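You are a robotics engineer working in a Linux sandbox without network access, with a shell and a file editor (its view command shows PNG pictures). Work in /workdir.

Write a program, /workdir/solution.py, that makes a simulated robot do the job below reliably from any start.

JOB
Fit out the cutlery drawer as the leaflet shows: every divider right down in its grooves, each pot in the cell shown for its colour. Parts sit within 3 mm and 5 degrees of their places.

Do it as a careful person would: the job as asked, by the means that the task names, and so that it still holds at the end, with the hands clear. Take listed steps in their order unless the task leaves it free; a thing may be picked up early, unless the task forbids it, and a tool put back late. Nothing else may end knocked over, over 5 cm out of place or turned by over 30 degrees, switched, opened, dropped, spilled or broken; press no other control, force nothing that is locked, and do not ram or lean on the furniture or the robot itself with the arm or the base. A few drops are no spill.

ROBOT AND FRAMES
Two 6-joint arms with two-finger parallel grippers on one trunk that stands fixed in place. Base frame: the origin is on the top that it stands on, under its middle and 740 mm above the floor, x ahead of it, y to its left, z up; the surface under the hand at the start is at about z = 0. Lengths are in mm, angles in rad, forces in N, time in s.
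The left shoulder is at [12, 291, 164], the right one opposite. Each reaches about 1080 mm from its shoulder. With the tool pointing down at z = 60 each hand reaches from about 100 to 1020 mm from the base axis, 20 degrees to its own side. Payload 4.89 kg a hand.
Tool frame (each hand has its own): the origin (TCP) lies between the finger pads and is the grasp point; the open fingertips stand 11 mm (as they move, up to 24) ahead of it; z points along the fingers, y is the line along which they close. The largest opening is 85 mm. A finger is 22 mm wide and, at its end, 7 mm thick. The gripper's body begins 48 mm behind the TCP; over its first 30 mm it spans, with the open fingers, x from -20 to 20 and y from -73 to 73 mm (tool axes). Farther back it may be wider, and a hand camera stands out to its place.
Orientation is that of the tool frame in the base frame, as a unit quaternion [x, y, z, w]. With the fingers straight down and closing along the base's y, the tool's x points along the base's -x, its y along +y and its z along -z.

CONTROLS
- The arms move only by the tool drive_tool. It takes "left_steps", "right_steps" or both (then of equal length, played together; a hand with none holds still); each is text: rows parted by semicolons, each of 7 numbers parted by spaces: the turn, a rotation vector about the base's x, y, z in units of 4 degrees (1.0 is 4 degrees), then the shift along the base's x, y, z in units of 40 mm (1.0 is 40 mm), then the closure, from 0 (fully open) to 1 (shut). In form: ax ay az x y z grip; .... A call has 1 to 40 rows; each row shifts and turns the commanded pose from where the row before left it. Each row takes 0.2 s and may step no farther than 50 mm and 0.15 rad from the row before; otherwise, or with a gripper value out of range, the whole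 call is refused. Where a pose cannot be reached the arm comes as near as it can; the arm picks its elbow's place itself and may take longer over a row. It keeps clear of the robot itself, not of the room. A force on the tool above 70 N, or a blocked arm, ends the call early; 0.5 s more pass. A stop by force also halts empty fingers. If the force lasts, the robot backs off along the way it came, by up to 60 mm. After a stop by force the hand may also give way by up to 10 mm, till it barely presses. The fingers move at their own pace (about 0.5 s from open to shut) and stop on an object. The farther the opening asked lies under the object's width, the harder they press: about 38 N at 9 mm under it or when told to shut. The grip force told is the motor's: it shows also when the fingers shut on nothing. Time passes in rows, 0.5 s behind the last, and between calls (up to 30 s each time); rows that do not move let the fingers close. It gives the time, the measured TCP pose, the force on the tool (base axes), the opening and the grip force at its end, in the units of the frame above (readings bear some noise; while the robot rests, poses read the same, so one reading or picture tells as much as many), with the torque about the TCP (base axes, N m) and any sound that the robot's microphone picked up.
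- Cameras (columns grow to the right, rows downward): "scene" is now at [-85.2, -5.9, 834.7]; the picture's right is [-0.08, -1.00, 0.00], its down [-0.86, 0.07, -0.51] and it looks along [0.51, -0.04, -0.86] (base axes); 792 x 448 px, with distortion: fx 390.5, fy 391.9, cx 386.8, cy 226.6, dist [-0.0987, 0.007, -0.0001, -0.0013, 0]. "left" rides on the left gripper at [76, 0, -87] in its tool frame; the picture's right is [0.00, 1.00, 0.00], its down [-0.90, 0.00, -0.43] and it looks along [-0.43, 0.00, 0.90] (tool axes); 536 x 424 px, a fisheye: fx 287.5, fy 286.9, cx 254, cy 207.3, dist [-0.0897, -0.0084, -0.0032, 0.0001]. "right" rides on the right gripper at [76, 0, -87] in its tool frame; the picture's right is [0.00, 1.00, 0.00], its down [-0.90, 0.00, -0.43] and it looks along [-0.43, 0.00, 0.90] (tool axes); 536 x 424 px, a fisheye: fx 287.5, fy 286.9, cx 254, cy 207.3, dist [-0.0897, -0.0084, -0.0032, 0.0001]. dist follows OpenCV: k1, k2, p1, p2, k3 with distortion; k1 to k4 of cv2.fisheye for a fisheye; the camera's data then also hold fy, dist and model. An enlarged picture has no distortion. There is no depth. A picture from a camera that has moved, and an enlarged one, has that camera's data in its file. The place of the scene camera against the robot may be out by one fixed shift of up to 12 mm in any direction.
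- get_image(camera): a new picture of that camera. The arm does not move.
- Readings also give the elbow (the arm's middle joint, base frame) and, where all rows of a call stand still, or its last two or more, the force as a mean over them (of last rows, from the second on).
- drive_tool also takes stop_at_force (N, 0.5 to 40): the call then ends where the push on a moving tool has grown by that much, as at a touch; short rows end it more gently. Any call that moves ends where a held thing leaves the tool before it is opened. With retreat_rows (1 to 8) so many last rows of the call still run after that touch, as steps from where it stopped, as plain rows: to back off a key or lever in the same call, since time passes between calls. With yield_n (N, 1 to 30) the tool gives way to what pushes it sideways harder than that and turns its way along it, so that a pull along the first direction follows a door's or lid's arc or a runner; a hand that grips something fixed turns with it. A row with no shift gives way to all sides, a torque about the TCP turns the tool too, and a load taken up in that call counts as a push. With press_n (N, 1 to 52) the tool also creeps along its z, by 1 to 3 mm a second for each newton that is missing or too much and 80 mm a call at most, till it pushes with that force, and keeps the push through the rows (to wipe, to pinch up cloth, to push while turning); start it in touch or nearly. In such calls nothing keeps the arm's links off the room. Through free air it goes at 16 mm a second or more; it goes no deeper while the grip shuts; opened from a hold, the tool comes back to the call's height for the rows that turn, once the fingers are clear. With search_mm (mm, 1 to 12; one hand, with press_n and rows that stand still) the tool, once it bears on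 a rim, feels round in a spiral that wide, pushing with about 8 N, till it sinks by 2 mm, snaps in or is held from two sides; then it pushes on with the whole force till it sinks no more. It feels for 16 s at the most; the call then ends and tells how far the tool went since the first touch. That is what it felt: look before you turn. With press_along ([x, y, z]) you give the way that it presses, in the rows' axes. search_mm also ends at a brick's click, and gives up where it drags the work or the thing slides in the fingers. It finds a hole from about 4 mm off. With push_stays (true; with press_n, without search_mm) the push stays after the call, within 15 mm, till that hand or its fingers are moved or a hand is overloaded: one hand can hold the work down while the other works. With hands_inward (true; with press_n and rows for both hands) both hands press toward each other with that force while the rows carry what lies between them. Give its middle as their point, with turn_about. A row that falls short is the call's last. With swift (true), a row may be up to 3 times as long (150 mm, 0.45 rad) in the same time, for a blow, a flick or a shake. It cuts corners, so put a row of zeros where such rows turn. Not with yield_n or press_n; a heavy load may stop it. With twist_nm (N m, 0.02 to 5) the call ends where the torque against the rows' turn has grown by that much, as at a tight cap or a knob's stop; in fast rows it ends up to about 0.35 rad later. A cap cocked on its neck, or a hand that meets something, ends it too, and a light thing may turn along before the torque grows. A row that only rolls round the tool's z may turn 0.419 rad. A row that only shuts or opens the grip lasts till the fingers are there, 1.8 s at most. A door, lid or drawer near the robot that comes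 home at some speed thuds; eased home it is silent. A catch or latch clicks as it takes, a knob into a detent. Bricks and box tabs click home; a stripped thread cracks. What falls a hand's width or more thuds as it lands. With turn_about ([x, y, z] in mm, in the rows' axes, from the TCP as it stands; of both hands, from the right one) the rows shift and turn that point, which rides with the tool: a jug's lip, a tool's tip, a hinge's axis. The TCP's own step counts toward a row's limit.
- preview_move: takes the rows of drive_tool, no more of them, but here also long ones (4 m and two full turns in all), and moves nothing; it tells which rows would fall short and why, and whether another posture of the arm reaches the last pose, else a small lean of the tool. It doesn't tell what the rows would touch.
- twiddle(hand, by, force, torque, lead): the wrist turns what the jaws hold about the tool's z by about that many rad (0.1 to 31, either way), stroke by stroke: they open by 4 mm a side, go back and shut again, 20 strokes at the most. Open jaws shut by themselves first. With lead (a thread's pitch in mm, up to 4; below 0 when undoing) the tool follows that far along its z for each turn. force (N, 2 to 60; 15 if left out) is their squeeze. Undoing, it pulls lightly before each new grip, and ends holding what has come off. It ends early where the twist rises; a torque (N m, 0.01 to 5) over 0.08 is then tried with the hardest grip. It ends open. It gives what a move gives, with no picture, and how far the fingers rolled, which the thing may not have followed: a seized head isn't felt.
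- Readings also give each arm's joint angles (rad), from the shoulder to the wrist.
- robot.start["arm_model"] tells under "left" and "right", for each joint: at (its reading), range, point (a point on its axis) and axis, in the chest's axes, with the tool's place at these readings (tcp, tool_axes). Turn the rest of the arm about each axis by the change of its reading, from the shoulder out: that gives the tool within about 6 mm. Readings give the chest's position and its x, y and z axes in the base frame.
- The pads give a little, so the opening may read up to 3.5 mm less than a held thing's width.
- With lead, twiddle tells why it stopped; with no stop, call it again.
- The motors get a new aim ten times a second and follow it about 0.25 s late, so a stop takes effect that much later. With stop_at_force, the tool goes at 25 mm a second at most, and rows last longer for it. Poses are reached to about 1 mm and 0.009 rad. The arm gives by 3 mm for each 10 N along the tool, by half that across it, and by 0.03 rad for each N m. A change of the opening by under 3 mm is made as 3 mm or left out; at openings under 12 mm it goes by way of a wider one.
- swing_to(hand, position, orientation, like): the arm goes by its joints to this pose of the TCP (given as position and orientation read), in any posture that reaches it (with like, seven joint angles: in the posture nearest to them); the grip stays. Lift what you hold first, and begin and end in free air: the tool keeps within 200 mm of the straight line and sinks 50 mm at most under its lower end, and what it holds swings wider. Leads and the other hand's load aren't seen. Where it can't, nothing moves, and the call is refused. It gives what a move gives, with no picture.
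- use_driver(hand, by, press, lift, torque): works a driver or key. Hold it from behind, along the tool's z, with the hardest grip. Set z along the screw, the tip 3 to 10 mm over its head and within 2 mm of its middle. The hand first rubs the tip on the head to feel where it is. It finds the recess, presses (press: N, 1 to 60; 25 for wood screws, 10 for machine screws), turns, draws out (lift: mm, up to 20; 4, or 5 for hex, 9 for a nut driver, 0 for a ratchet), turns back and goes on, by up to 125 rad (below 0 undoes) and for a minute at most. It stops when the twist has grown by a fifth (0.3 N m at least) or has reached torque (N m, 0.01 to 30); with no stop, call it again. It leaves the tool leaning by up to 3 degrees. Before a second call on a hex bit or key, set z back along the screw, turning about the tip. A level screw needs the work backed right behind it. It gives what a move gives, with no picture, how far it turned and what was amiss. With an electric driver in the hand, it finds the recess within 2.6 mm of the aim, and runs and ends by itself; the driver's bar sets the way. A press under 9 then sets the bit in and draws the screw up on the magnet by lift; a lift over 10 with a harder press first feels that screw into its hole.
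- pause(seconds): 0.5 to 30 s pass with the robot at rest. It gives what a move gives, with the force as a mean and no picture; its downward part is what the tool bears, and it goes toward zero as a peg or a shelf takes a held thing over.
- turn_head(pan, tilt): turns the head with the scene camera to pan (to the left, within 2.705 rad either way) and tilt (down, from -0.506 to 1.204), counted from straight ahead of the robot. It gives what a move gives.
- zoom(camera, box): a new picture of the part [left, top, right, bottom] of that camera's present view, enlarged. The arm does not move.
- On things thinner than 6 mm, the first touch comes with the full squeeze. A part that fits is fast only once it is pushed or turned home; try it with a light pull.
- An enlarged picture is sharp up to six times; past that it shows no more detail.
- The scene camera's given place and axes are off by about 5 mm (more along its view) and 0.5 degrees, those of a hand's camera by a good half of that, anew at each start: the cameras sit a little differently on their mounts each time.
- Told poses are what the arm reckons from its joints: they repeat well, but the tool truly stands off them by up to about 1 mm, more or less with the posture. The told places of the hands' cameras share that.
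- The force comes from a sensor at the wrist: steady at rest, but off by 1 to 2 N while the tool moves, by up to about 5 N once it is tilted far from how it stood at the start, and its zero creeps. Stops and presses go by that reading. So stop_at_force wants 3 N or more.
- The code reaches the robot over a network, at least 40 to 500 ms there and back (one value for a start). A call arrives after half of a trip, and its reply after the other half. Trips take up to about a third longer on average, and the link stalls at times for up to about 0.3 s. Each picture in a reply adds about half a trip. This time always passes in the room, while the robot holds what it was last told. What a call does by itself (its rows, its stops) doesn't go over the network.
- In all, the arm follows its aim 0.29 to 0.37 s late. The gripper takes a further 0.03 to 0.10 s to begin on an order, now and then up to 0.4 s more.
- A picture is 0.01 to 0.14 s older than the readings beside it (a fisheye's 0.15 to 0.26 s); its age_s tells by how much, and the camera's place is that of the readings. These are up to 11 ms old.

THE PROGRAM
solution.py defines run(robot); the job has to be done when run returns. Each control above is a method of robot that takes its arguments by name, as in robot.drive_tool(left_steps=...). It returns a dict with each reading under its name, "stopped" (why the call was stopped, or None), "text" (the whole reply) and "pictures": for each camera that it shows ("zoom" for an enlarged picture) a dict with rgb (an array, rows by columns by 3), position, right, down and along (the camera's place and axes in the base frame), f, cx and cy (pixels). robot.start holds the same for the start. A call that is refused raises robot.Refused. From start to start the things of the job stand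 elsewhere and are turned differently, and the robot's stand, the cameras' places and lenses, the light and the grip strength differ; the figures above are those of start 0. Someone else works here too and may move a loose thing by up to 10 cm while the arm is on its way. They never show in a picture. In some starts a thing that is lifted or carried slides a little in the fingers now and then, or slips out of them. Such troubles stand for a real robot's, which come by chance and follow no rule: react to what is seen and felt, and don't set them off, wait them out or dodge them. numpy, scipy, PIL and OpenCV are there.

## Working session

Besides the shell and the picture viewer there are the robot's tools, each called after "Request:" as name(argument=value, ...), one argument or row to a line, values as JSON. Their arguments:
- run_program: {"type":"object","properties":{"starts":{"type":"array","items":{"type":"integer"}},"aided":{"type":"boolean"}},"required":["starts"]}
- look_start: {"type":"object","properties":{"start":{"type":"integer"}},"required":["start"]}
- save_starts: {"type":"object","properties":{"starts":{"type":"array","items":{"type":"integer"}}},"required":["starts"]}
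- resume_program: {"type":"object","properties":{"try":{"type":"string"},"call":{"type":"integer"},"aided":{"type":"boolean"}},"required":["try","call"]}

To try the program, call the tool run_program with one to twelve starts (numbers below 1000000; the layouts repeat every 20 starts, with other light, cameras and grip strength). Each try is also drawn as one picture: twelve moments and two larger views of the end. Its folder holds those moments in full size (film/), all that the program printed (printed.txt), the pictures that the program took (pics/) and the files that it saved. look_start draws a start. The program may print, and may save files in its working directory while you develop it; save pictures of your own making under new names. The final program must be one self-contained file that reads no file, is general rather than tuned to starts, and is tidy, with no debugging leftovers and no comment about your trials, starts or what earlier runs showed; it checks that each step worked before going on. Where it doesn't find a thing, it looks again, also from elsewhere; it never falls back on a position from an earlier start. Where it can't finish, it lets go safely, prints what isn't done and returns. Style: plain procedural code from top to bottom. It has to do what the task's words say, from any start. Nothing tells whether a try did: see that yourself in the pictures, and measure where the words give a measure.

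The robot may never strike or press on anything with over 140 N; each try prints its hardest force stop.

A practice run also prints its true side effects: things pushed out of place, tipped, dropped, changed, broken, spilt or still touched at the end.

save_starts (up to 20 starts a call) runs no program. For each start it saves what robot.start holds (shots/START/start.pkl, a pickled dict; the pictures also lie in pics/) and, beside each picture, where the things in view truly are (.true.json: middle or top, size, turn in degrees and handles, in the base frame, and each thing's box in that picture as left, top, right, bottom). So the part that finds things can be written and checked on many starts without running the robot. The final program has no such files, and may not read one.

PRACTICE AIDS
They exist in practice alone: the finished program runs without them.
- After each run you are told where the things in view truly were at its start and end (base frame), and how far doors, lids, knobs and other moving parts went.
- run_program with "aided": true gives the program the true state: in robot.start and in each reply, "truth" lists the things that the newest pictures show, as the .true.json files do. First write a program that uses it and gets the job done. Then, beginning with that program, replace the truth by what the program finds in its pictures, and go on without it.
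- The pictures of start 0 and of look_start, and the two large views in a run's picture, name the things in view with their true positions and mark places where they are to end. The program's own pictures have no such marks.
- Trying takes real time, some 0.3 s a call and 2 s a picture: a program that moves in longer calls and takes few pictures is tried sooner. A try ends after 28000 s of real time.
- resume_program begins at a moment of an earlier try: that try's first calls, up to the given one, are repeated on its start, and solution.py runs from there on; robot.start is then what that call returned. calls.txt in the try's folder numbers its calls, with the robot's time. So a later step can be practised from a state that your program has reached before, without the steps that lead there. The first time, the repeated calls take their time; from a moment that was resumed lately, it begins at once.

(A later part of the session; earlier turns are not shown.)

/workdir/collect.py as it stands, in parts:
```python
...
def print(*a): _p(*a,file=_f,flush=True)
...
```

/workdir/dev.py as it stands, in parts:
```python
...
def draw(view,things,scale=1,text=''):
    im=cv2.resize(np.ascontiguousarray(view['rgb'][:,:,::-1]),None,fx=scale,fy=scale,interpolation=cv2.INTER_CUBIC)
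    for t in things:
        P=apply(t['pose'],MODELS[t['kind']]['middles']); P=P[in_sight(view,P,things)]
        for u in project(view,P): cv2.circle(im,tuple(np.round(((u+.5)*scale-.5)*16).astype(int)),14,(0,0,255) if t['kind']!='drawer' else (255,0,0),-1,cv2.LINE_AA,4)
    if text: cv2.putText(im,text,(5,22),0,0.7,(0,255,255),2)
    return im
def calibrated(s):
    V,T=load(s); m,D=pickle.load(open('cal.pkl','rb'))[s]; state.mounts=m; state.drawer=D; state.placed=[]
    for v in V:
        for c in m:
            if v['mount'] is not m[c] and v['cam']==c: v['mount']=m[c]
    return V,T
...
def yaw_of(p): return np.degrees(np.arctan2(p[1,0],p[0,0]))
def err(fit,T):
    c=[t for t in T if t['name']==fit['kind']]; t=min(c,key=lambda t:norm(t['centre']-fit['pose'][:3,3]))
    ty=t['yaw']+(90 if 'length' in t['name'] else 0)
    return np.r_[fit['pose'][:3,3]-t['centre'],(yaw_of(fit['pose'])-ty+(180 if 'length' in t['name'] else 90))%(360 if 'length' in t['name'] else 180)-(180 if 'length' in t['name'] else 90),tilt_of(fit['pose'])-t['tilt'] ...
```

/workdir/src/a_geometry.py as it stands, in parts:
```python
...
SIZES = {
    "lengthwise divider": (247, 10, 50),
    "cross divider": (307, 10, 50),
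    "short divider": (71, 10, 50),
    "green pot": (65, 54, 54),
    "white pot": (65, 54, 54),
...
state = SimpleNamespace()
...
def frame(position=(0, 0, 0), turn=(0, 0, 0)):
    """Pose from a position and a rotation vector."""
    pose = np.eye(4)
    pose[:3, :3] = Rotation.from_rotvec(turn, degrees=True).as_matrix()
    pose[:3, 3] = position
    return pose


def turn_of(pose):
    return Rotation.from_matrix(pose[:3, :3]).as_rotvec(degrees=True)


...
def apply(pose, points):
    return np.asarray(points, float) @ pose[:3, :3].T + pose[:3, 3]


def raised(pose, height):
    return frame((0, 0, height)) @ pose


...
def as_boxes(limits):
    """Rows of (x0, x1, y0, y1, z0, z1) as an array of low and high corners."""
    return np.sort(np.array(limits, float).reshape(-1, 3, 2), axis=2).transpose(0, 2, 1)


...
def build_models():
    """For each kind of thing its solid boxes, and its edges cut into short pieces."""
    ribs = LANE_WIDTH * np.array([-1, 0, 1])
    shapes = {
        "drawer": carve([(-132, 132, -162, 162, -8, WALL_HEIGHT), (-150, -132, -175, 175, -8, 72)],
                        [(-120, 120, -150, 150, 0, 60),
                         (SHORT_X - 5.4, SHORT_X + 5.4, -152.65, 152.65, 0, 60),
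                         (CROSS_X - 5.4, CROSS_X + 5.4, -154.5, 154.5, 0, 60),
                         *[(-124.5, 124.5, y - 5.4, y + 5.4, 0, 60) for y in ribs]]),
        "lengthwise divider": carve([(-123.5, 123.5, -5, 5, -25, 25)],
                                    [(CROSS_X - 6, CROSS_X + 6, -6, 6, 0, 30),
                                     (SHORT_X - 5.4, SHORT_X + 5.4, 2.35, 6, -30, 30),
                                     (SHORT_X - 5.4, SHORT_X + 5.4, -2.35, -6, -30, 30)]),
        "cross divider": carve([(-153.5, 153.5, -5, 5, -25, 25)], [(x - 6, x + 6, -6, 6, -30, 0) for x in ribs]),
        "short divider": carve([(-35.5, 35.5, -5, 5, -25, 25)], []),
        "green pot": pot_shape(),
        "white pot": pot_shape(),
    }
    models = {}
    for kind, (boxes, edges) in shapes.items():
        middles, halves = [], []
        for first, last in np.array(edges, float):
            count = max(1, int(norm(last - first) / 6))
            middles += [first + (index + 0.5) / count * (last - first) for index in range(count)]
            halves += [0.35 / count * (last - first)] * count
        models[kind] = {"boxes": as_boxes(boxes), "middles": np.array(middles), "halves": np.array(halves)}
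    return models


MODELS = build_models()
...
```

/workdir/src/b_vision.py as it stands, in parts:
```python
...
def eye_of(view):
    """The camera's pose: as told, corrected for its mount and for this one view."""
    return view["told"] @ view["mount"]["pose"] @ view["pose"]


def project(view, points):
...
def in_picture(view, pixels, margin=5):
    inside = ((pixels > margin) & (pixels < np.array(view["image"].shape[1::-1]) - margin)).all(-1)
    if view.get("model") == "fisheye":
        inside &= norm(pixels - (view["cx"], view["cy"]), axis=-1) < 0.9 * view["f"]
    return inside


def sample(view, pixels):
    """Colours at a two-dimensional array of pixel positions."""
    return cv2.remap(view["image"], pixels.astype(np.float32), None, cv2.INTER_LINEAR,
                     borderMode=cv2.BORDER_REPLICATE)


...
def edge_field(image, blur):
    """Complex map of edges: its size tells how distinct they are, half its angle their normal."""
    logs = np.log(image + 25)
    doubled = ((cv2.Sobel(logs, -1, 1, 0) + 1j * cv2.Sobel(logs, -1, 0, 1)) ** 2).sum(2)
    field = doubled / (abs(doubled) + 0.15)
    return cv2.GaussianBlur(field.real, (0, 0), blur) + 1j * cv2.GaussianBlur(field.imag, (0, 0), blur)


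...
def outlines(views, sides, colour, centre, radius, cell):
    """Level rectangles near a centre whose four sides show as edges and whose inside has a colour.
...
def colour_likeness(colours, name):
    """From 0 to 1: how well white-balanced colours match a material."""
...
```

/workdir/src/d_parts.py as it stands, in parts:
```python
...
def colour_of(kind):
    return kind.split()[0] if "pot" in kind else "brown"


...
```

```bash
cd /workdir && cat base.py survey_aided.py collect.py
```

```text
import numpy as np, pickle, cv2
from scipy.spatial.transform import Rotation as Rot
DOWN=Rot.from_quat([0,1,0,0])
CAMR=np.array([[0,1,0],[-0.9026,0,-0.4305],[-0.4305,0,0.9026]]); CAMP=np.array([76,0,-86.5])
_f=open('out.txt','w')
_p=print
def print(*a): _p(*a,file=_f,flush=True)
class S: grip={'left':0,'right':0}; truth=None
LOG=[]
def tool(yaw=0,pitch=0):
    return Rot.from_euler('z',yaw,degrees=True)*Rot.from_euler('y',pitch,degrees=True)*DOWN
def pose(h): return np.array(S.r[h+'_position'],float),Rot.from_quat(S.r[h+'_orientation'])
def drive(robot,h,steps,tag='',**kw):
    txt=";".join(" ".join(f"{x:.5f}" for x in list(np.array(s[3:6])/np.radians(4))+list(np.array(s[:3])/40)+[S.grip[h]]) for s in steps)
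    S.r=r=robot.drive_tool(**{h+'_steps':txt},**kw)
    extra=[l for l in r["text"].split("\n") if not l.startswith(("stopped",'left','right','time','chest','head'))]
    print(f"{tag:10s}",h[0],r['time'],r[h+'_position'],np.round((pose(h)[1]*DOWN.inv()).as_rotvec(degrees=True),2),'F',r[h+'_contact_force'],r[h+'_wrist_torque'],'w',r[h+'_width'],r[h+'_gripper_force'],(r["stopped"] or "")[:110],extra or '')
    return r
def move(robot,h,pos,rot=None,step=30,tag='move',**kw):
    p,R=pose(h); d=np.array(pos,float)-p; w=(rot*R.inv()).as_rotvec() if rot is not None else np.zeros(3)
    n=int(max(1,np.ceil(np.linalg.norm(d)/step),np.ceil(np.linalg.norm(w)/0.13)))
    return drive(robot,h,[np.r_[d,w]/n]*n+[np.zeros(6)]*(n<40),tag,**kw)
def fine(robot,h,pos,rot,half=120):
    for k in range(10):
        p,R=pose(h); e=R.inv().apply(np.array(pos)-p); w=(R.inv()*rot).as_rotvec()
        if abs(e[1])+abs(w[2])*half<0.35 and abs(e[0])<0.5: break
        d=np.array(pos)-p; w=(rot*R.inv()).as_rotvec()
        b=np.r_[0,0,12,0,0,0.06 if abs(w[2])*half>0.15 else 0]
        drive(robot,h,[b+np.r_[d,w],-b,np.zeros(6)],'fine')
def grip(robot,h,mm):
    S.grip[h]=float(np.clip(1-mm/85,0,1)); return drive(robot,h,[np.zeros(6)]*2,'grip')
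def snap(robot,hand,box=None,tag=''):
    r=robot.zoom(camera=hand,box=box) if box else robot.get_image(camera=hand)
    p=r['pictures']['zoom' if box else hand]; S.truth=r.get('truth')
    LOG.append(dict(pic=p,hand=hand,r={k:v for k,v in S.r.items() if k!='pictures'},box=box,truth=r.get('truth'),tag=tag))
    print('snap',len(LOG)-1,hand,tag)
    return p
def things(t): return t['things'] if isinstance(t,dict) else t
import numpy as np, pickle, cv2
from scipy.spatial.transform import Rotation as Rot
DOWN=Rot.from_quat([0,1,0,0])
CAMR=np.array([[0,1,0],[-0.9026,0,-0.4305],[-0.4305,0,0.9026]]); CAMP=np.array([76,0,-86.5])
_f=open('out.txt','w')
_p=print
def print(*a): _p(*a,file=_f,flush=True)
class S: grip={'left':0,'right':0}; truth=None
LOG=[]
def tool(yaw=0,pitch=0):
    return Rot.from_euler('z',yaw,degrees=True)*Rot.from_euler('y',pitch,degrees=True)*DOWN
def pose(h): return np.array(S.r[h+'_position'],float),Rot.from_quat(S.r[h+'_orientation'])
def drive(robot,h,steps,tag='',**kw):
    txt=";".join(" ".join(f"{x:.5f}" for x in list(np.array(s[3:6])/np.radians(4))+list(np.array(s[:3])/40)+[S.grip[h]]) for s in steps)
    S.r=r=robot.drive_tool(**{h+'_steps':txt},**kw)
    extra=[l for l in r["text"].split("\n") if not l.startswith(("stopped",'left','right','time','chest','head'))]
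    print(f"{tag:10s}",h[0],r['time'],r[h+'_position'],np.round((pose(h)[1]*DOWN.inv()).as_rotvec(degrees=True),2),'F',r[h+'_contact_force'],r[h+'_wrist_torque'],'w',r[h+'_width'],r[h+'_gripper_force'],(r["stopped"] or "")[:110],extra or '')
    return r
def move(robot,h,pos,rot=None,step=30,tag='move',**kw):
    p,R=pose(h); d=np.array(pos,float)-p; w=(rot*R.inv()).as_rotvec() if rot is not None else np.zeros(3)
    n=int(max(1,np.ceil(np.linalg.norm(d)/step),np.ceil(np.linalg.norm(w)/0.13)))
    return drive(robot,h,[np.r_[d,w]/n]*n+[np.zeros(6)]*(n<40),tag,**kw)
def fine(robot,h,pos,rot,half=120):
    for k in range(10):
        p,R=pose(h); e=R.inv().apply(np.array(pos)-p); w=(R.inv()*rot).as_rotvec()
        if abs(e[1])+abs(w[2])*half<0.35 and abs(e[0])<0.5: break
        d=np.array(pos)-p; w=(rot*R.inv()).as_rotvec()
        b=np.r_[0,0,12,0,0,0.06 if abs(w[2])*half>0.15 else 0]
        drive(robot,h,[b+np.r_[d,w],-b,np.zeros(6)],'fine')
def grip(robot,h,mm):
    S.grip[h]=float(np.clip(1-mm/85,0,1)); return drive(robot,h,[np.zeros(6)]*2,'grip')
def snap(robot,hand,box=None,tag=''):
    r=robot.zoom(camera=hand,box=box) if box else robot.get_image(camera=hand)
    p=r['pictures']['zoom' if box else hand]; S.truth=r.get('truth')
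    LOG.append(dict(pic=p,hand=hand,r={k:v for k,v in S.r.items() if k!='pictures'},box=box,truth=r.get('truth'),tag=tag))
    print('snap',len(LOG)-1,hand,tag)
    return p
def things(t): return t['things'] if isinstance(t,dict) else t
KNOWN=[]
def changes(tag,h=None):
    T=[t for t in things(S.truth) if 'size' in t or 'shirt' in t['name']]
    for t in T:
        key=(t['name'],tuple(t['centre']),t.get('yaw'),t.get('tilt'))
        if key not in KNOWN:
            KNOWN.append(key)
            if tag!='start':
                rel=''
                if h:
                    p,R=pose(h); rel=np.round(R.inv().apply(np.array(t['centre'])-p),1)
                print('TRUTH',tag,S.r['time'],key,rel)
def peek(robot,tag,h):
    snap(robot,h,tag=tag); changes(tag,h)
def nearest(name,p):
    T=[t for t in things(S.truth) if name in t['name']]
    return min(T,key=lambda t:np.linalg.norm(np.array(t['centre'][:2])-p[:2]))
def carry(robot,h,p,rot,op,cl,zg,q,rot2,ztop,zend,half,name):
    move(robot,h,[*p,170],rot); grip(robot,h,op)
    peek(robot,'above '+name,h)
    move(robot,h,[*p,zg],rot,stop_at_force=8); grip(robot,h,cl)
    r=move(robot,h,[*p,160],rot)
    if r['stopped'] or r[h+'_width']<5: peek(robot,'LOSTlift',h); snap(robot,'scene'); changes('lost'); return
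    r=move(robot,h,[*q,160],rot2)
    if r['stopped'] or r[h+'_width']<5: peek(robot,'LOSTcarry',h); snap(robot,'scene'); changes('lost'); return
    move(robot,h,[*q,ztop+4],rot2); fine(robot,h,[*q,ztop+3],rot2,half)
    peek(robot,'hover '+name,h)
    r=move(robot,h,[*pose(h)[0][:2],zend-3],tag='down',step=5,stop_at_force=6)
    for k in range(2):
        if pose(h)[0][2]<zend+1.5: break
        y=rot2.apply([0,1,0])
        drive(robot,h,[np.r_[0,0,-2,0,0,0]]+[np.r_[y*a,0,0,0] for a in (1.5,0,-3,0,1.5,0,0)],'wiggle')
        r=move(robot,h,[*pose(h)[0][:2],zend-3],tag='down',step=5,stop_at_force=8)
    grip(robot,h,op); move(robot,h,pose(h)[0]+[0,0,90])
def run(robot):
    S.r=robot.start; S.truth=robot.start['truth']; changes('start')
    T=things(robot.start['truth'])
    bx,by=[t for t in T if t['name']=='drawer parts board'][0]['centre'][:2]
    cx=bx+5
    try:
        for h,s in (('left',1),('right',-1)):
            move(robot,h,[*pose(h)[0][:2],370]); move(robot,h,[560,650*s,370],tool(0))
        snap(robot,'scene',tag='scene'); changes('parked')
        import itertools; c=[t for t in T if 'leaflet' in t['name']][0]['centre']; P=np.array([[c[0]+a*96,c[1]+b*210,133+a*133] for a in (1,-1) for b in (1,-1)]); p=LOG[-1]['pic']; q=(P-p['position'])@np.array([p['right'],p['down'],p['along']]).T; u=q[:,:2]/q[:,2:]*p['f']+[p['cx'],p['cy']]; b=[int(x) for x in np.r_[u.min(0),u.max(0)]]
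        snap(robot,'scene',[b[0]-30,b[1]-10,b[2]+30,b[3]+10] if b[1]>10 else b,tag='leaflet')
        P=np.array([t['centre'] for t in T if 'pot' in t['name']]); q=(P-p['position'])@np.array([p['right'],p['down'],p['along']]).T; u=q[:,:2]/q[:,2:]*p['f']*0.98+[p['cx'],p['cy']]; b=np.c_[u-18,u+18]
        snap(robot,'scene',[int(x) for x in np.r_[b[:,:2].min(0)-20,b[:,2:].max(0)+20]],tag='pots')
        h='right'
        move(robot,h,[bx+90,by-350,260],tool(0)); snap(robot,h,tag='potsA'); snap(robot,h,[100,30,400,270],tag='potsAz'); changes('potlook')
        move(robot,h,[bx+90,by-340,260],tool(-90)); snap(robot,h,[100,30,400,270],tag='potsBz')
        move(robot,h,[560,-650,370],tool(0))
        h='left'
        move(robot,h,[bx,by+220,300],tool(0))
        for k in range(3):
            carry(robot,h,[bx,by+220+45*k],tool(0),30,0,66,[cx,by+77.5*(k-1)],tool(0),130,74,120,'long')
        carry(robot,h,[bx+25,by+355],tool(0),30,0,66,[cx+58,by-25],tool(-90),130,74,150,'cross')
        move(robot,h,[560,650,370],tool(0))
        h='right'
        move(robot,h,[bx,by-250,300],tool(-90))
        for k,lane in enumerate([1.5,-0.5,-1.5]):
            carry(robot,h,[bx-20-45*k,by-250],tool(-90),30,0,66,[cx-40,by+77.5*lane],tool(-90),130,74,35,'short')
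        for lane in (1.5,0.5,-0.5,-1.5):
            move(robot,h,[bx+90,by-350,260],tool(0)); peek(robot,'pots',h)
            P=[t for t in things(S.truth) if 'pot' in t['name'] and t['centre'][1]<by-190]
            if not P: break
            def room(t):
                a=np.radians(t['yaw']+90); n=np.array([np.cos(a),np.sin(a)])*38; c=np.array(t['centre'][:2])
                return min([np.linalg.norm(c+s*n-u['centre'][:2]) for u in P if u is not t for s in (1,-1)]+[70])-t['tilt']
            t=max(P,key=room); yaw=(t['yaw']+180)%180-180
            if yaw<-150: yaw+=180
            zg=t['centre'][2]+27+6
            carry(robot,h,t['centre'][:2],tool(yaw),72,50,zg,[cx+91.5,by+77.5*lane],tool(-90),136,96.5,35,'pot')
        peek(robot,'end',h)
    finally:
        pickle.dump(LOG,open('log.pkl','wb'))
import numpy as np, pickle, cv2
from scipy.spatial.transform import Rotation as Rot
DOWN=Rot.from_quat([0,1,0,0])
CAMR=np.array([[0,1,0],[-0.9026,0,-0.4305],[-0.4305,0,0.9026]]); CAMP=np.array([76,0,-86.5])
_f=open('out.txt','w')
_p=print
def print(*a): _p(*a,file=_f,flush=True)
class S: grip={'left':0,'right':0}; truth=None
LOG=[]
def tool(yaw=0,pitch=0):
    return Rot.from_euler('z',yaw,degrees=True)*Rot.from_euler('y',pitch,degrees=True)*DOWN
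def pose(h): return np.array(S.r[h+'_position'],float),Rot.from_quat(S.r[h+'_orientation'])
def drive(robot,h,steps,tag='',**kw):
    txt=";".join(" ".join(f"{x:.5f}" for x in list(np.array(s[3:6])/np.radians(4))+list(np.array(s[:3])/40)+[S.grip[h]]) for s in steps)
    S.r=r=robot.drive_tool(**{h+'_steps':txt},**kw)
    extra=[l for l in r["text"].split("\n") if not l.startswith(("stopped",'left','right','time','chest','head'))]
    print(f"{tag:10s}",h[0],r['time'],r[h+'_position'],np.round((pose(h)[1]*DOWN.inv()).as_rotvec(degrees=True),2),'F',r[h+'_contact_force'],r[h+'_wrist_torque'],'w',r[h+'_width'],r[h+'_gripper_force'],(r["stopped"] or "")[:110],extra or '')
    return r
def move(robot,h,pos,rot=None,step=30,tag='move',**kw):
    p,R=pose(h); d=np.array(pos,float)-p; w=(rot*R.inv()).as_rotvec() if rot is not None else np.zeros(3)
    n=int(max(1,np.ceil(np.linalg.norm(d)/step),np.ceil(np.linalg.norm(w)/0.13)))
    return drive(robot,h,[np.r_[d,w]/n]*n+[np.zeros(6)]*(n<40),tag,**kw)
def fine(robot,h,pos,rot,half=120):
    for k in range(10):
        p,R=pose(h); e=R.inv().apply(np.array(pos)-p); w=(R.inv()*rot).as_rotvec()
        if abs(e[1])+abs(w[2])*half<0.35 and abs(e[0])<0.5: break
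        d=np.array(pos)-p; w=(rot*R.inv()).as_rotvec()
        b=np.r_[0,0,12,0,0,0.06 if abs(w[2])*half>0.15 else 0]
        drive(robot,h,[b+np.r_[d,w],-b,np.zeros(6)],'fine')
def grip(robot,h,mm):
    S.grip[h]=float(np.clip(1-mm/85,0,1)); return drive(robot,h,[np.zeros(6)]*2,'grip')
def snap(robot,hand,box=None,tag=''):
    r=robot.zoom(camera=hand,box=box) if box else robot.get_image(camera=hand)
    p=r['pictures']['zoom' if box else hand]; S.truth=r.get('truth')
    LOG.append(dict(pic=p,hand=hand,r={k:v for k,v in S.r.items() if k!='pictures'},box=box,truth=r.get('truth'),tag=tag))
    print('snap',len(LOG)-1,hand,tag)
    return p
def things(t): return t['things'] if isinstance(t,dict) else t
def box_of(p,P,m=0):
    q=(np.array(P,float)-p['position'])@np.array([p['right'],p['down'],p['along']]).T; x=q[:,:2]/q[:,2:]; r2=(x*x).sum(1,keepdims=True)
    u=x*(1-0.0987*r2+0.007*r2*r2)*p['f']+[p['cx'],p['cy']]
    return [float(v) for v in np.clip(np.r_[u.min(0)-m,u.max(0)+m],0,[792,448,792,448])]
def run(robot):
    S.r=robot.start; T=things(robot.start['truth'])
    bx,by=[t for t in T if t['name']=='drawer parts board'][0]['centre'][:2]; cx=bx+5
    pickle.dump(T,open('truth.pkl','wb'))
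    try:
        for h,s in (('left',1),('right',-1)):
            move(robot,h,[*pose(h)[0][:2],370]); move(robot,h,[560,650*s,370],tool(0))
        p=snap(robot,'scene',tag='scene')
        snap(robot,'scene',box_of(p,[[cx+a*170,by+b*190,z] for a in (1,-1) for b in (1,-1) for z in (12,90)]),tag='drawer')
        c=[t for t in T if 'leaflet' in t['name']][0]['centre']
        snap(robot,'scene',box_of(p,[[c[0]+a*96,c[1]+b*210,133+a*133] for a in (1,-1) for b in (1,-1)],8),tag='leaflet')
        h='left'
        move(robot,h,[bx,by+290,330],tool(0)); snap(robot,h,tag='rackA')
        move(robot,h,[bx,by+290,260],tool(-90)); snap(robot,h,tag='rackB')
        for k,(yaw,dx,dy,z) in enumerate([(-90,0,0,260),(-180,0,0,260),(0,0,0,240),(0,0,110,200)]):
            if yaw==-180: move(robot,h,[cx+dx,by+dy,z],tool(-135))
            if k==2: move(robot,h,[cx+dx,by+dy,z],tool(-90))
            move(robot,h,[cx+dx,by+dy,z],tool(yaw)); snap(robot,h,tag='cal')
        move(robot,h,[bx,by+220,170],tool(0)); grip(robot,h,30); snap(robot,h,tag='abovelong'); grip(robot,h,85)
        move(robot,h,[bx,by+300,370],tool(0)); move(robot,h,[560,650,370],tool(0))
        h='right'
        move(robot,h,[bx+70,by-350,260],tool(0)); snap(robot,h,tag='potsA')
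        move(robot,h,[bx+70,by-350,260],tool(90)); snap(robot,h,tag='potsB')
        for k,(yaw,dx,dy,z) in enumerate([(90,0,0,260),(0,0,0,240),(-90,0,-30,240)]):
            move(robot,h,[cx+dx,by+dy,z],tool(yaw)); snap(robot,h,tag='cal')
        move(robot,h,[bx+70,by-350,260],tool(-90)); snap(robot,h,tag='potsC')
        move(robot,h,[bx-110,by-250,170],tool(-90)); grip(robot,h,30); snap(robot,h,tag='aboveshort')
        move(robot,h,[bx-110,by-250,110],tool(-90),stop_at_force=5);move(robot,h,[bx-110,by-250,260],tool(-90))
        if abs(robot.start['left_position'][0]-552.9)<0.3 and abs(robot.start['left_position'][1]-93.6)<0.3:
            move(robot,h,[560,-650,370],tool(0))
            h='left'; move(robot,h,[450,100,370],tool(0)); move(robot,h,[450,100,370],tool(0,-45))
            for w in (85,62,30,10):
                grip(robot,h,w); snap(robot,'scene',box_of(p,[pose(h)[0]-pose(h)[1].apply([0,0,50])],60),tag='gripper')
            move(robot,h,[450,100,370],tool(0,-45)*Rot.from_euler('z',90,degrees=True))
            snap(robot,'scene',box_of(p,[pose(h)[0]-pose(h)[1].apply([0,0,70])],90),tag='gripper')
    finally:
        pickle.dump(LOG,open('log.pkl','wb'))
```

```bash
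cd /workdir && cat sheet.py && python -c "
from dev import *
ims=[]
for s in (0,7):
    V,T=calibrated(s)
    for i in (3,4,9,10,15,16): ims.append(draw(V[i],[state.drawer],1,'%d/%d'%(s,i)))
    if s==0:
        for t in T: print(t)
im=np.vstack([np.hstack(ims[i:i+3]) for i in range(0,12,3)])
cv2.imwrite('v/a.png',im)
"
```

```text
import cv2, numpy as np, pickle, sys
def sheet(ims,name,cols=3,size=536):
    out=[]
    for a in ims:
        s=size/max(a.shape[:2]); a=cv2.resize(a,None,fx=s,fy=s,interpolation=cv2.INTER_AREA if s<1 else cv2.INTER_CUBIC)
        im=np.zeros((size,size,3),np.uint8); im[:a.shape[0],:a.shape[1]]=a[:size,:size]; out.append(im)
    while len(out)%cols: out.append(out[0]*0)
    cv2.imwrite(name,np.vstack([np.hstack(out[i:i+cols]) for i in range(0,len(out),cols)]))
if __name__=='__main__':
    L=pickle.load(open(sys.argv[1]+'/log.pkl','rb'))
    idx=eval(sys.argv[3])
    ims=[]
    for i in idx:
        a=np.ascontiguousarray(L[i]['pic']['rgb'][:,:,::-1]); cv2.putText(a,str(i),(5,22),0,0.8,(0,0,255),2); ims.append(a)
    sheet(ims,sys.argv[2],int(sys.argv[4]) if len(sys.argv)>4 else 3,int(sys.argv[5]) if len(sys.argv)>5 else 536)
{'name': 'lengthwise divider', 'centre': [370.0, 205.0, 37.0], 'size': [10.0, 247.0, 50.0], 'yaw': -90.0, 'tilt': 0, 'foot_top_z': [12.0, 62.0]}
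{'name': 'lengthwise divider', 'centre': [370.0, 250.0, 37.0], 'size': [10.0, 247.0, 50.0], 'yaw': -90.0, 'tilt': 0, 'foot_top_z': [12.0, 62.0]}
{'name': 'lengthwise divider', 'centre': [370.0, 295.0, 37.0], 'size': [10.0, 247.0, 50.0], 'yaw': -90.0, 'tilt': 0, 'foot_top_z': [12.0, 62.0]}
{'name': 'cross divider', 'centre': [370.0, 340.0, 37.0], 'size': [307.0, 10.0, 50.0], 'yaw': 0.0, 'tilt': 0, 'foot_top_z': [12.0, 62.0]}
{'name': 'short divider', 'centre': [260.0, -265.0, 37.0], 'size': [71.0, 10.0, 50.0], 'yaw': -90.0, 'tilt': 0, 'foot_top_z': [12.0, 62.0]}
{'name': 'short divider', 'centre': [305.0, -265.0, 37.0], 'size': [71.0, 10.0, 50.0], 'yaw': -90.0, 'tilt': 0, 'foot_top_z': [12.0, 62.0]}
{'name': 'short divider', 'centre': [350.0, -265.0, 37.0], 'size': [71.0, 10.0, 50.0], 'yaw': -90.0, 'tilt': 0, 'foot_top_z': [12.0, 62.0]}
{'name': 'green pot', 'centre': [417.0, -282.0, 39.0], 'size': [65.0, 54.0, 54.0], 'yaw': 99.0, 'tilt': 0, 'foot_top_z': [12.0, 66.0]}
{'name': 'white pot', 'centre': [495.0, -265.0, 39.0], 'size': [65.0, 54.0, 54.0], 'yaw': -90.0, 'tilt': 0, 'foot_top_z': [12.0, 66.0]}
{'name': 'green pot', 'centre': [468.0, -455.0, 33.0], 'size': [65.0, 54.0, 54.0], 'yaw': -33.0, 'tilt': 15, 'foot_top_z': [0.0, 66.0]}
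{'name': 'white pot', 'centre': [410.0, -365.0, 39.0], 'size': [65.0, 54.0, 54.0], 'yaw': -90.0, 'tilt': 0, 'foot_top_z': [12.0, 66.0]}
{'name': 'cutlery drawer leaflet', 'centre': [654.0, 116.0, 133.0], 'size': [420.0, 193.0, 265.0], 'yaw': -91.0, 'tilt': 0, 'foot_top_z': [0.0, 265.0]}
{'name': 'orange t-shirt', 'centre': [672.0, -433.0, 44.0], 'corners': [[601.0, -523.0, 3.0], [820.0, -498.0, 7.0], [773.0, -349.0, 2.0], [597.0, -370.0, 61.0]], 'top_z': 144.0, 'own_corners': [[680.0, -527.0, 3.0], [654.0, -423.0, 2.0], [801.0, -514.0, 12.0], [613.0, -502.0, 1.0]], 'lies_open': 0.12, 'neck': [704.0, -323.0, 5.0]}
{'name': 'drawer box', 'centre': [366.0, -15.0, 52.0], 'size': [350.0, 282.0, 80.0], 'yaw': -90.0, 'tilt': 0, 'foot_top_z': [12.0, 92.0]}
{'name': 'drawer parts board', 'centre': [370.0, -15.0, 13.0], 'size': [800.0, 320.0, 26.0], 'yaw': -90.0, 'tilt': 0, 'foot_top_z': [0.0, 26.0]}
```

View /workdir/v/a.png

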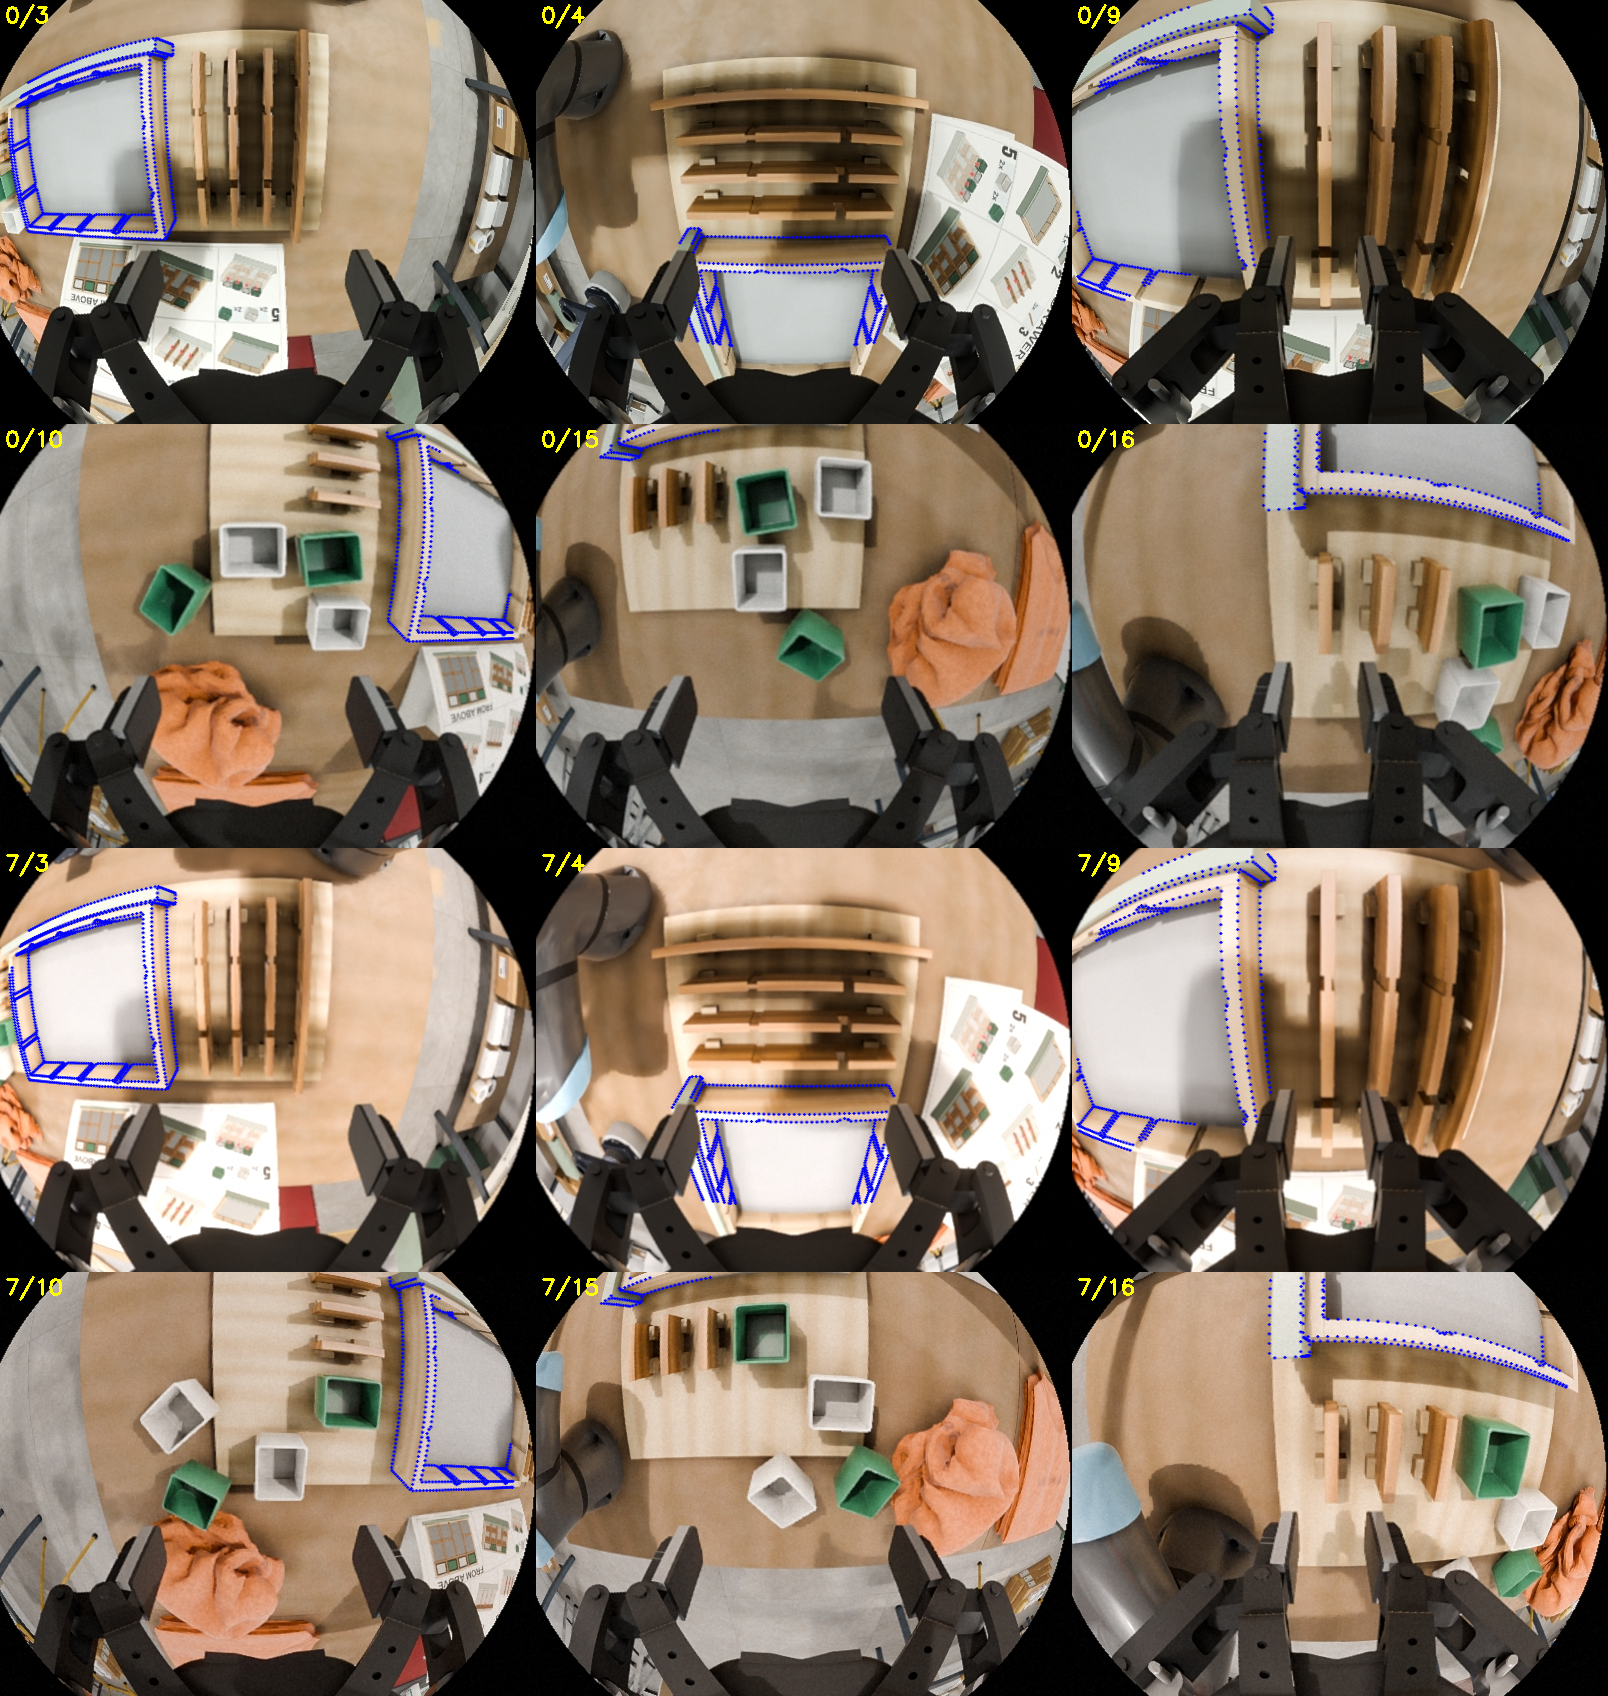

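```bash
cd /workdir && cat > t5.py <<'EOF'
from dev import *
kind=[k for k in SIZES if sys.argv[3] in k][0]
for s in eval(sys.argv[1]):
    V,T=calibrated(s); D=state.drawer; t0=time.time()
    W=[V[i] for i in eval(sys.argv[2])]
    c=apply(D['pose'],eval(sys.argv[4]))
    tops=outlines(W,SIZES[kind][:2],'brown',(*c[:2],62),150,float(sys.argv[5]))
    tr=[t for t in T if t['name']==kind]
    out=[]
    for t in tr:
        for k,(sc,p) in enumerate(tops):
            e=err(dict(kind=kind,pose=raised(p,-25)),[t]); e[3]=(e[3]+90)%180-90
            if abs(e[0 if 'short' in kind else 1])<3 and abs(e[:2]).max()<8 and abs(e[3])<5: out.append('%d:%.2f'%(k,sc)); break
        else: out.append('none')
    print(s,out,'best %.2f'%tops[0][0],len(tops),round(time.time()-t0,1))
EOF
python t5.py "range(0,20,2)" "[3,4]" length "(0,280,0)" 2;python t5.py "range(0,20,2)" "[3,4]" cross "(0,280,0)" 2; python t5.py "range(0,20,2)" "[10,15]" short "(-50,-280,0)" 2
```

```text
0 ['none', 'none', '36:0.54'] best 0.64 647 0.5
2 ['68:0.49', '0:0.72', '78:0.48'] best 0.72 655 0.4
4 ['none', '12:0.67', '34:0.59'] best 0.73 713 0.4
6 ['none', '3:0.57', 'none'] best 0.59 648 0.5
8 ['16:0.58', 'none', 'none'] best 0.66 612 0.5
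10 ['13:0.58', '4:0.60', 'none'] best 0.62 656 0.5
12 ['none', '19:0.57', '43:0.53'] best 0.68 609 0.4
14 ['none', '57:0.53', '82:0.50'] best 0.63 669 0.5
16 ['12:0.60', '0:0.70', '89:0.48'] best 0.70 707 0.5
18 ['9:0.58', '0:0.63', '162:0.43'] best 0.63 660 0.4
0 ['5:0.59'] best 0.67 615 0.7
2 ['none'] best 0.61 604 0.7
4 ['21:0.58'] best 0.72 736 0.7
6 ['37:0.46'] best 0.58 692 0.7
8 ['4:0.56'] best 0.58 592 0.7
10 ['4:0.57'] best 0.63 654 0.6
12 ['none'] best 0.59 518 0.6
14 ['0:0.63'] best 0.63 688 0.6
16 ['41:0.49'] best 0.58 763 0.6
18 ['1:0.63'] best 0.63 650 0.6
0 ['none', 'none', '31:0.34'] best 0.52 190 0.1
2 ['none', 'none', '8:0.42'] best 0.52 192 0.1
4 ['none', 'none', '1:0.55'] best 0.55 210 0.1
6 ['none', 'none', '4:0.45'] best 0.53 200 0.1
8 ['none', 'none', '6:0.45'] best 0.50 198 0.1
10 ['none', 'none', '0:0.58'] best 0.58 210 0.1
12 ['none', 'none', 'none'] best 0.51 182 0.1
14 ['none', 'none', 'none'] best 0.52 198 0.1
16 ['none', 'none', '0:0.56'] best 0.56 208 0.1
18 ['none', 'none', '6:0.47'] best 0.54 207 0.1
```

```bash
cd /workdir && cat > t6.py <<'EOF'
from dev import *
rows=[]
for s in (0,3,7,12,14,18):
    V,T=calibrated(s); D=state.drawer; row=[]
    for i,rel in ((3,(0,290)),(4,(0,290)),(10,(-50,-280)),(15,(-50,-280))):
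        c=apply(D['pose'],(*rel,0)); ax=np.arange(-170,171.); ay=np.arange(-110,111.)
        X,Y=np.meshgrid(ax,-ay); P=np.stack([X+c[0],Y+c[1],X*0+62],-1)
        im=sample(V[i],project(V[i],P))[:,:,::-1].astype(np.uint8)
        row.append(im)
    rows.append(np.hstack(row))
cv2.imwrite('v/a.png',np.vstack(rows))
EOF
python t6.py
```

```text
(no output)
```

View /workdir/v/a.png

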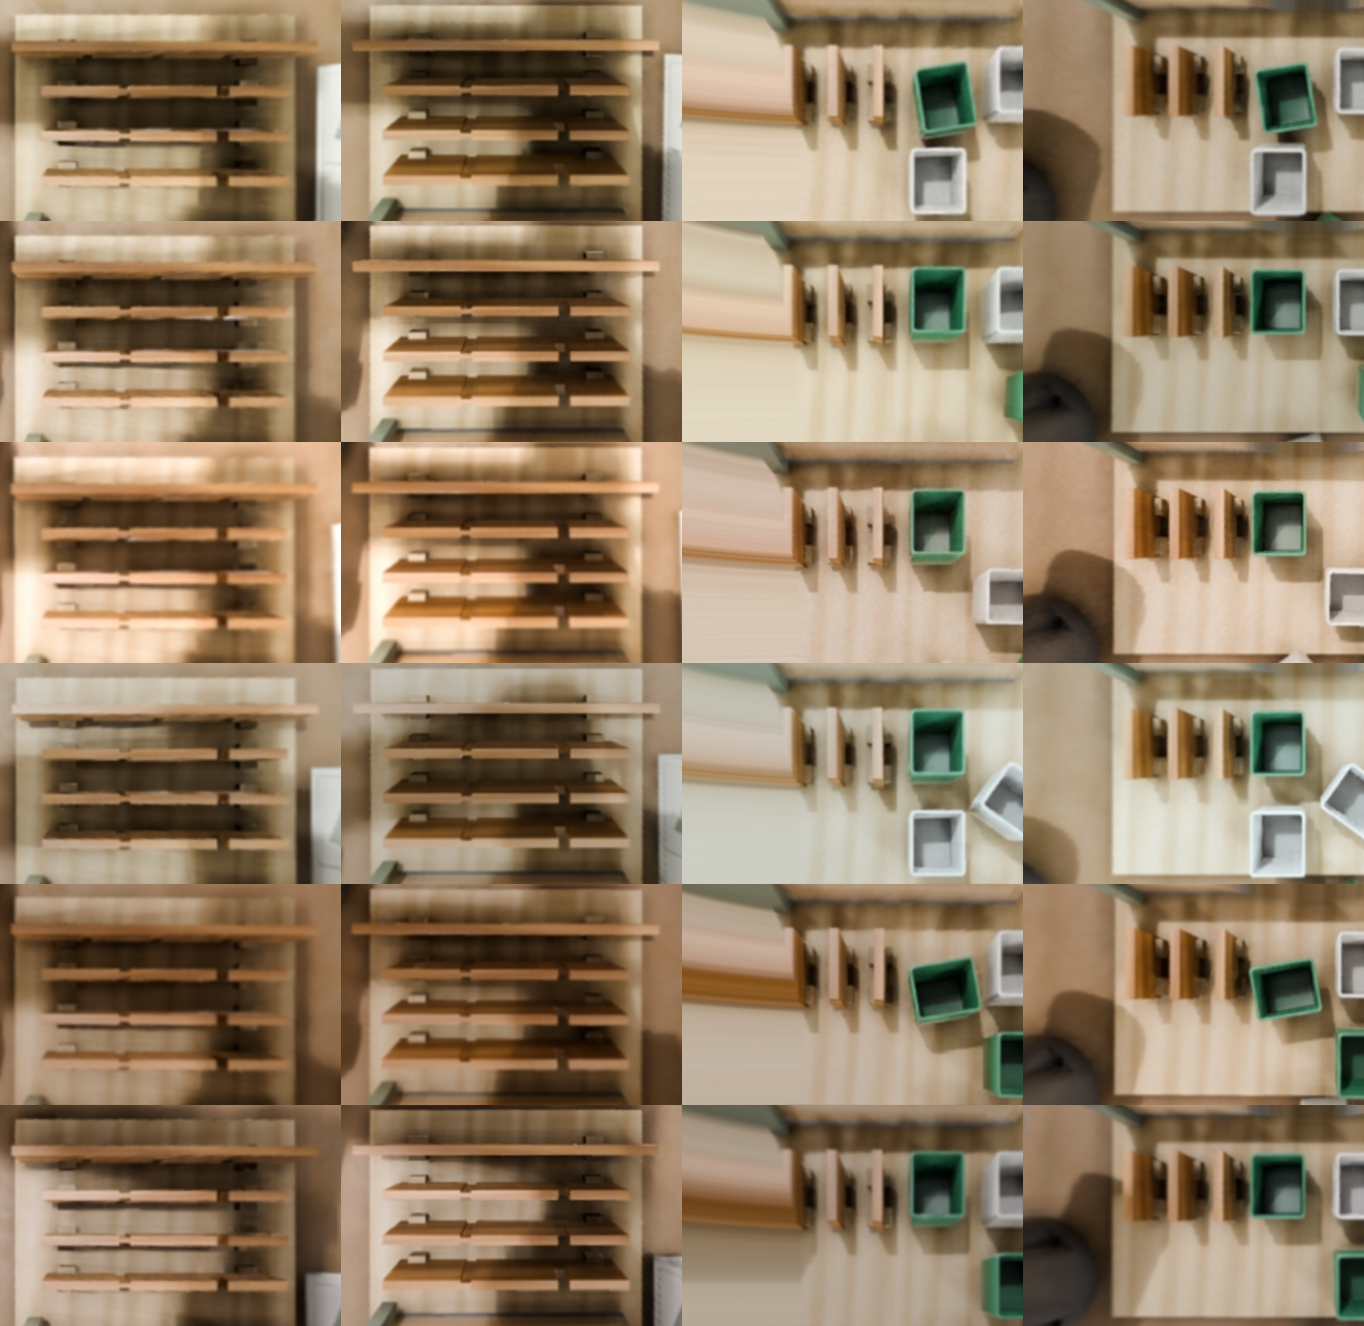

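```bash
cd /workdir && cp -r src src_old && python - <<'EOF'
import re
s=open('src/a_geometry.py').read()
s=s.replace('''        middles, halves = [], []
''','''        middles, halves, weights = [], [], []
''').replace('''            halves += [0.35 / count * (last - first)] * count
        models[kind] = {"boxes": as_boxes(boxes), "middles": np.array(middles), "halves": np.array(halves)}
''','''            halves += [0.35 / count * (last - first)] * count
            weights += [min(1, 2 / np.sqrt(count))] * count
        models[kind] = {"boxes": as_boxes(boxes), "middles": np.array(middles), "halves": np.array(halves),
                        "weights": np.array(weights)}
''')
open('src/a_geometry.py','w').write(s)
s=open('src/b_vision.py').read()
s+='''

def sweep(views, kind, rest, radius, cell):
    """Shift a thing level from a resting pose, and turn it, to where its edges and colour show.

    Gives the scores and poses of the peaks, the best first.
    """
    model, size = MODELS[kind], np.array(SIZES[kind])
    pieces, ways = (model[key][::2] @ rest[:3, :3].T for key in ("middles", "halves"))
    core = np.array(list(product(np.linspace(-0.4, 0.4, 5), (-0.3, 0.3), (-0.3, 0.3)))) * size @ rest[:3, :3].T
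    points = np.vstack([pieces, core])
    heights, levels = np.unique(np.round(points[:, 2] / 1.25) * 1.25, return_inverse=True)
    reach, margin = int(radius / cell), int(norm(points[:, :2], axis=1).max() / cell) + 1
    axis = np.arange(-reach - margin, reach + margin + 1) * cell
    volume = np.stack(np.meshgrid(heights, axis, axis, indexing="ij")[::-1], -1) + rest[:3, 3]
    level, upright, likeness = (np.zeros(volume.shape[:3], t) for t in (np.complex64, np.float32, np.float32))
    for view in views:
        pixels = project(view, volume)
        shown = in_picture(view, pixels)
        columns, rows = np.moveaxis(np.round(pixels * shown[..., None]).astype(int), -1, 0)
        blur = 0.6 * cell * view["f"] / norm(eye_of(view)[:3, 3] - rest[:3, 3])
        field = edge_field(view["image"], blur)[rows, columns] * shown
        up, left, ahead = np.gradient(pixels @ (1, 1j))
        normal = np.sqrt(field).conj()
        level += abs(field) * np.exp(2j * np.arctan2((normal * left).real, (normal * ahead).real))
        upright -= (field * np.exp(-2j * np.angle(up))).real
        colours = colour_likeness(view["image"] / view["mount"]["white"], colour_of(kind))
        likeness += np.where(shown, colours[rows, columns], 0.5) / len(views)
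    best, best_yaw = np.zeros((2, 2 * reach + 1, 2 * reach + 1))
    for yaw in np.linspace(0, 180, 4 * (margin // 2), endpoint=False):
        turn = np.exp(1j * np.radians(yaw))
        corners = np.round(points[:, :2] @ (1, 1j) * turn / cell) + margin * (1 + 1j)
        windows = [np.s_[k, int(c.imag):int(c.imag) + len(best), int(c.real):int(c.real) + len(best)]
                   for k, c in zip(levels, corners)]
        phases = np.exp(-2j * np.angle(ways[:, :2] @ (1, 1j) * turn)).astype(np.complex64)
        score = sum(weight * (upright[window] if abs(way[2]) > 0.1 else -(level[window] * phase).real)
                    for window, way, phase, weight in zip(windows, ways, phases, model["weights"][::2].astype(np.float32)))
        score *= (sum(likeness[window] for window in windows[len(pieces):]) / len(core)) ** 2
        best_yaw[score > best] = yaw
        best = np.maximum(best, score)
    peaks = np.argwhere((best == cv2.dilate(best, np.ones((5, 5)))) & (best > 0))
    found = [(best[row, column] / len(views) / model["weights"][::2].sum(),
              frame(rest[:3, 3] + cell * np.array([column - reach, row - reach, 0]), (0, 0, best_yaw[row, column]))
              @ frame(turn=turn_of(rest))) for row, column in peaks]
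    return sorted(found, key=lambda entry: -entry[0])
'''
open('src/b_vision.py','w').write(s)
EOF
cat > t5.py <<'EOF'
from dev import *
kind=[k for k in SIZES if sys.argv[3] in k][0]
for s in eval(sys.argv[1]):
    V,T=calibrated(s); D=state.drawer; t0=time.time()
    W=[V[i] for i in eval(sys.argv[2])]
    c=apply(D['pose'],eval(sys.argv[4]))
    tops=sweep(W,kind,frame((*c[:2],float(sys.argv[6]))),float(sys.argv[7]),float(sys.argv[5]))
    tr=[t for t in T if t['name']==kind]
    out=[]; used=[]
    for t in tr:
        for k,(sc,p) in enumerate(tops):
            e=err(dict(kind=kind,pose=p),[t]); e[3]=(e[3]+90)%180-90
            if (abs(e[0 if 'short' in kind else 1])<3 or 'pot' in kind) and abs(e[:2]).max()<9 and abs(e[3])<(15 if 'pot' in kind else 5): out.append('%d:%.2f'%(k,sc)); used.append(k); break
        else: out.append('none')
    k=[k for k in range(9) if k not in used][0]
    print(s,out,'false %.2f'%tops[k][0],(tops[k][1][:2,3]-D['pose'][:2,3]).round(),round(yaw_of(tops[k][1])),round(time.time()-t0,1))
EOF
python t5.py "range(0,20,2)" "[3,4]" length "(0,280,0)" 2 37 130;python t5.py "range(0,20,2)" "[3,4]" cross "(0,280,0)" 2 37 130; python t5.py "range(0,20,2)" "[10,15,16]" short "(-50,-280,0)" 2 37 130
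```

```text
0 ['27:0.15', '17:0.19', '0:0.30'] false 0.27 [ -2. 354.] 179 0.7
2 ['5:0.21', '0:0.25', '4:0.23'] false 0.24 [ 68. 354.] 0 0.6
4 ['12:0.25', '4:0.30', '0:0.33'] false 0.31 [ 29. 354.] 179 0.6
6 ['15:0.16', '13:0.16', '7:0.17'] false 0.22 [ 84. 354.] 0 0.6
8 ['25:0.16', '19:0.19', '0:0.31'] false 0.27 [ 18. 354.] 179 0.6
10 ['22:0.18', '9:0.24', '8:0.24'] false 0.28 [ 18. 354.] 179 0.6
12 ['18:0.14', '1:0.23', '0:0.26'] false 0.23 [-16. 310.] 0 0.6
14 ['28:0.15', '19:0.18', '0:0.31'] false 0.30 [ 13. 354.] 179 0.6
16 ['24:0.19', '11:0.25', '4:0.27'] false 0.29 [  8. 354.] 0 0.6
18 ['12:0.21', '11:0.21', '10:0.21'] false 0.32 [  6. 354.] 179 0.6
0 ['0:0.29'] false 0.28 [ 30. 354.] 179 0.8
2 ['9:0.19'] false 0.22 [ 76. 354.] 0 0.8
4 ['0:0.31'] false 0.29 [ 51. 354.] 0 0.8
6 ['none'] false 0.19 [ 44. 354.] 1 0.8
8 ['0:0.30'] false 0.29 [ 16. 354.] 0 0.8
10 ['0:0.31'] false 0.29 [-18. 354.] 0 0.8
12 ['none'] false 0.20 [ 34. 310.] 0 0.8
14 ['0:0.29'] false 0.28 [ 19. 354.] 179 0.8
16 ['2:0.30'] false 0.30 [-24. 354.] 0 0.8
18 ['0:0.30'] false 0.29 [ 24. 354.] 0 0.8
0 ['2:0.17', '0:0.23', '4:0.11'] false 0.19 [-106. -250.] 90 0.2
2 ['2:0.17', '0:0.26', 'none'] false 0.18 [-106. -252.] 90 0.2
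4 ['3:0.21', '0:0.36', '2:0.24'] false 0.26 [-107. -250.] 90 0.2
6 ['2:0.19', '0:0.27', '3:0.15'] false 0.19 [-106. -250.] 90 0.2
8 ['3:0.18', '0:0.27', '2:0.18'] false 0.19 [-106. -250.] 90 0.2
10 ['3:0.21', '0:0.35', '1:0.27'] false 0.23 [-106. -250.] 90 0.2
12 ['2:0.12', '0:0.22', 'none'] false 0.17 [-106. -250.] 90 0.2
14 ['2:0.15', '0:0.27', '3:0.15'] false 0.18 [-105. -250.] 90 0.2
16 ['3:0.17', '0:0.31', '1:0.21'] false 0.17 [-104. -250.] 90 0.2
18 ['2:0.18', '0:0.30', '3:0.16'] false 0.19 [-104. -252.] 90 0.2
```

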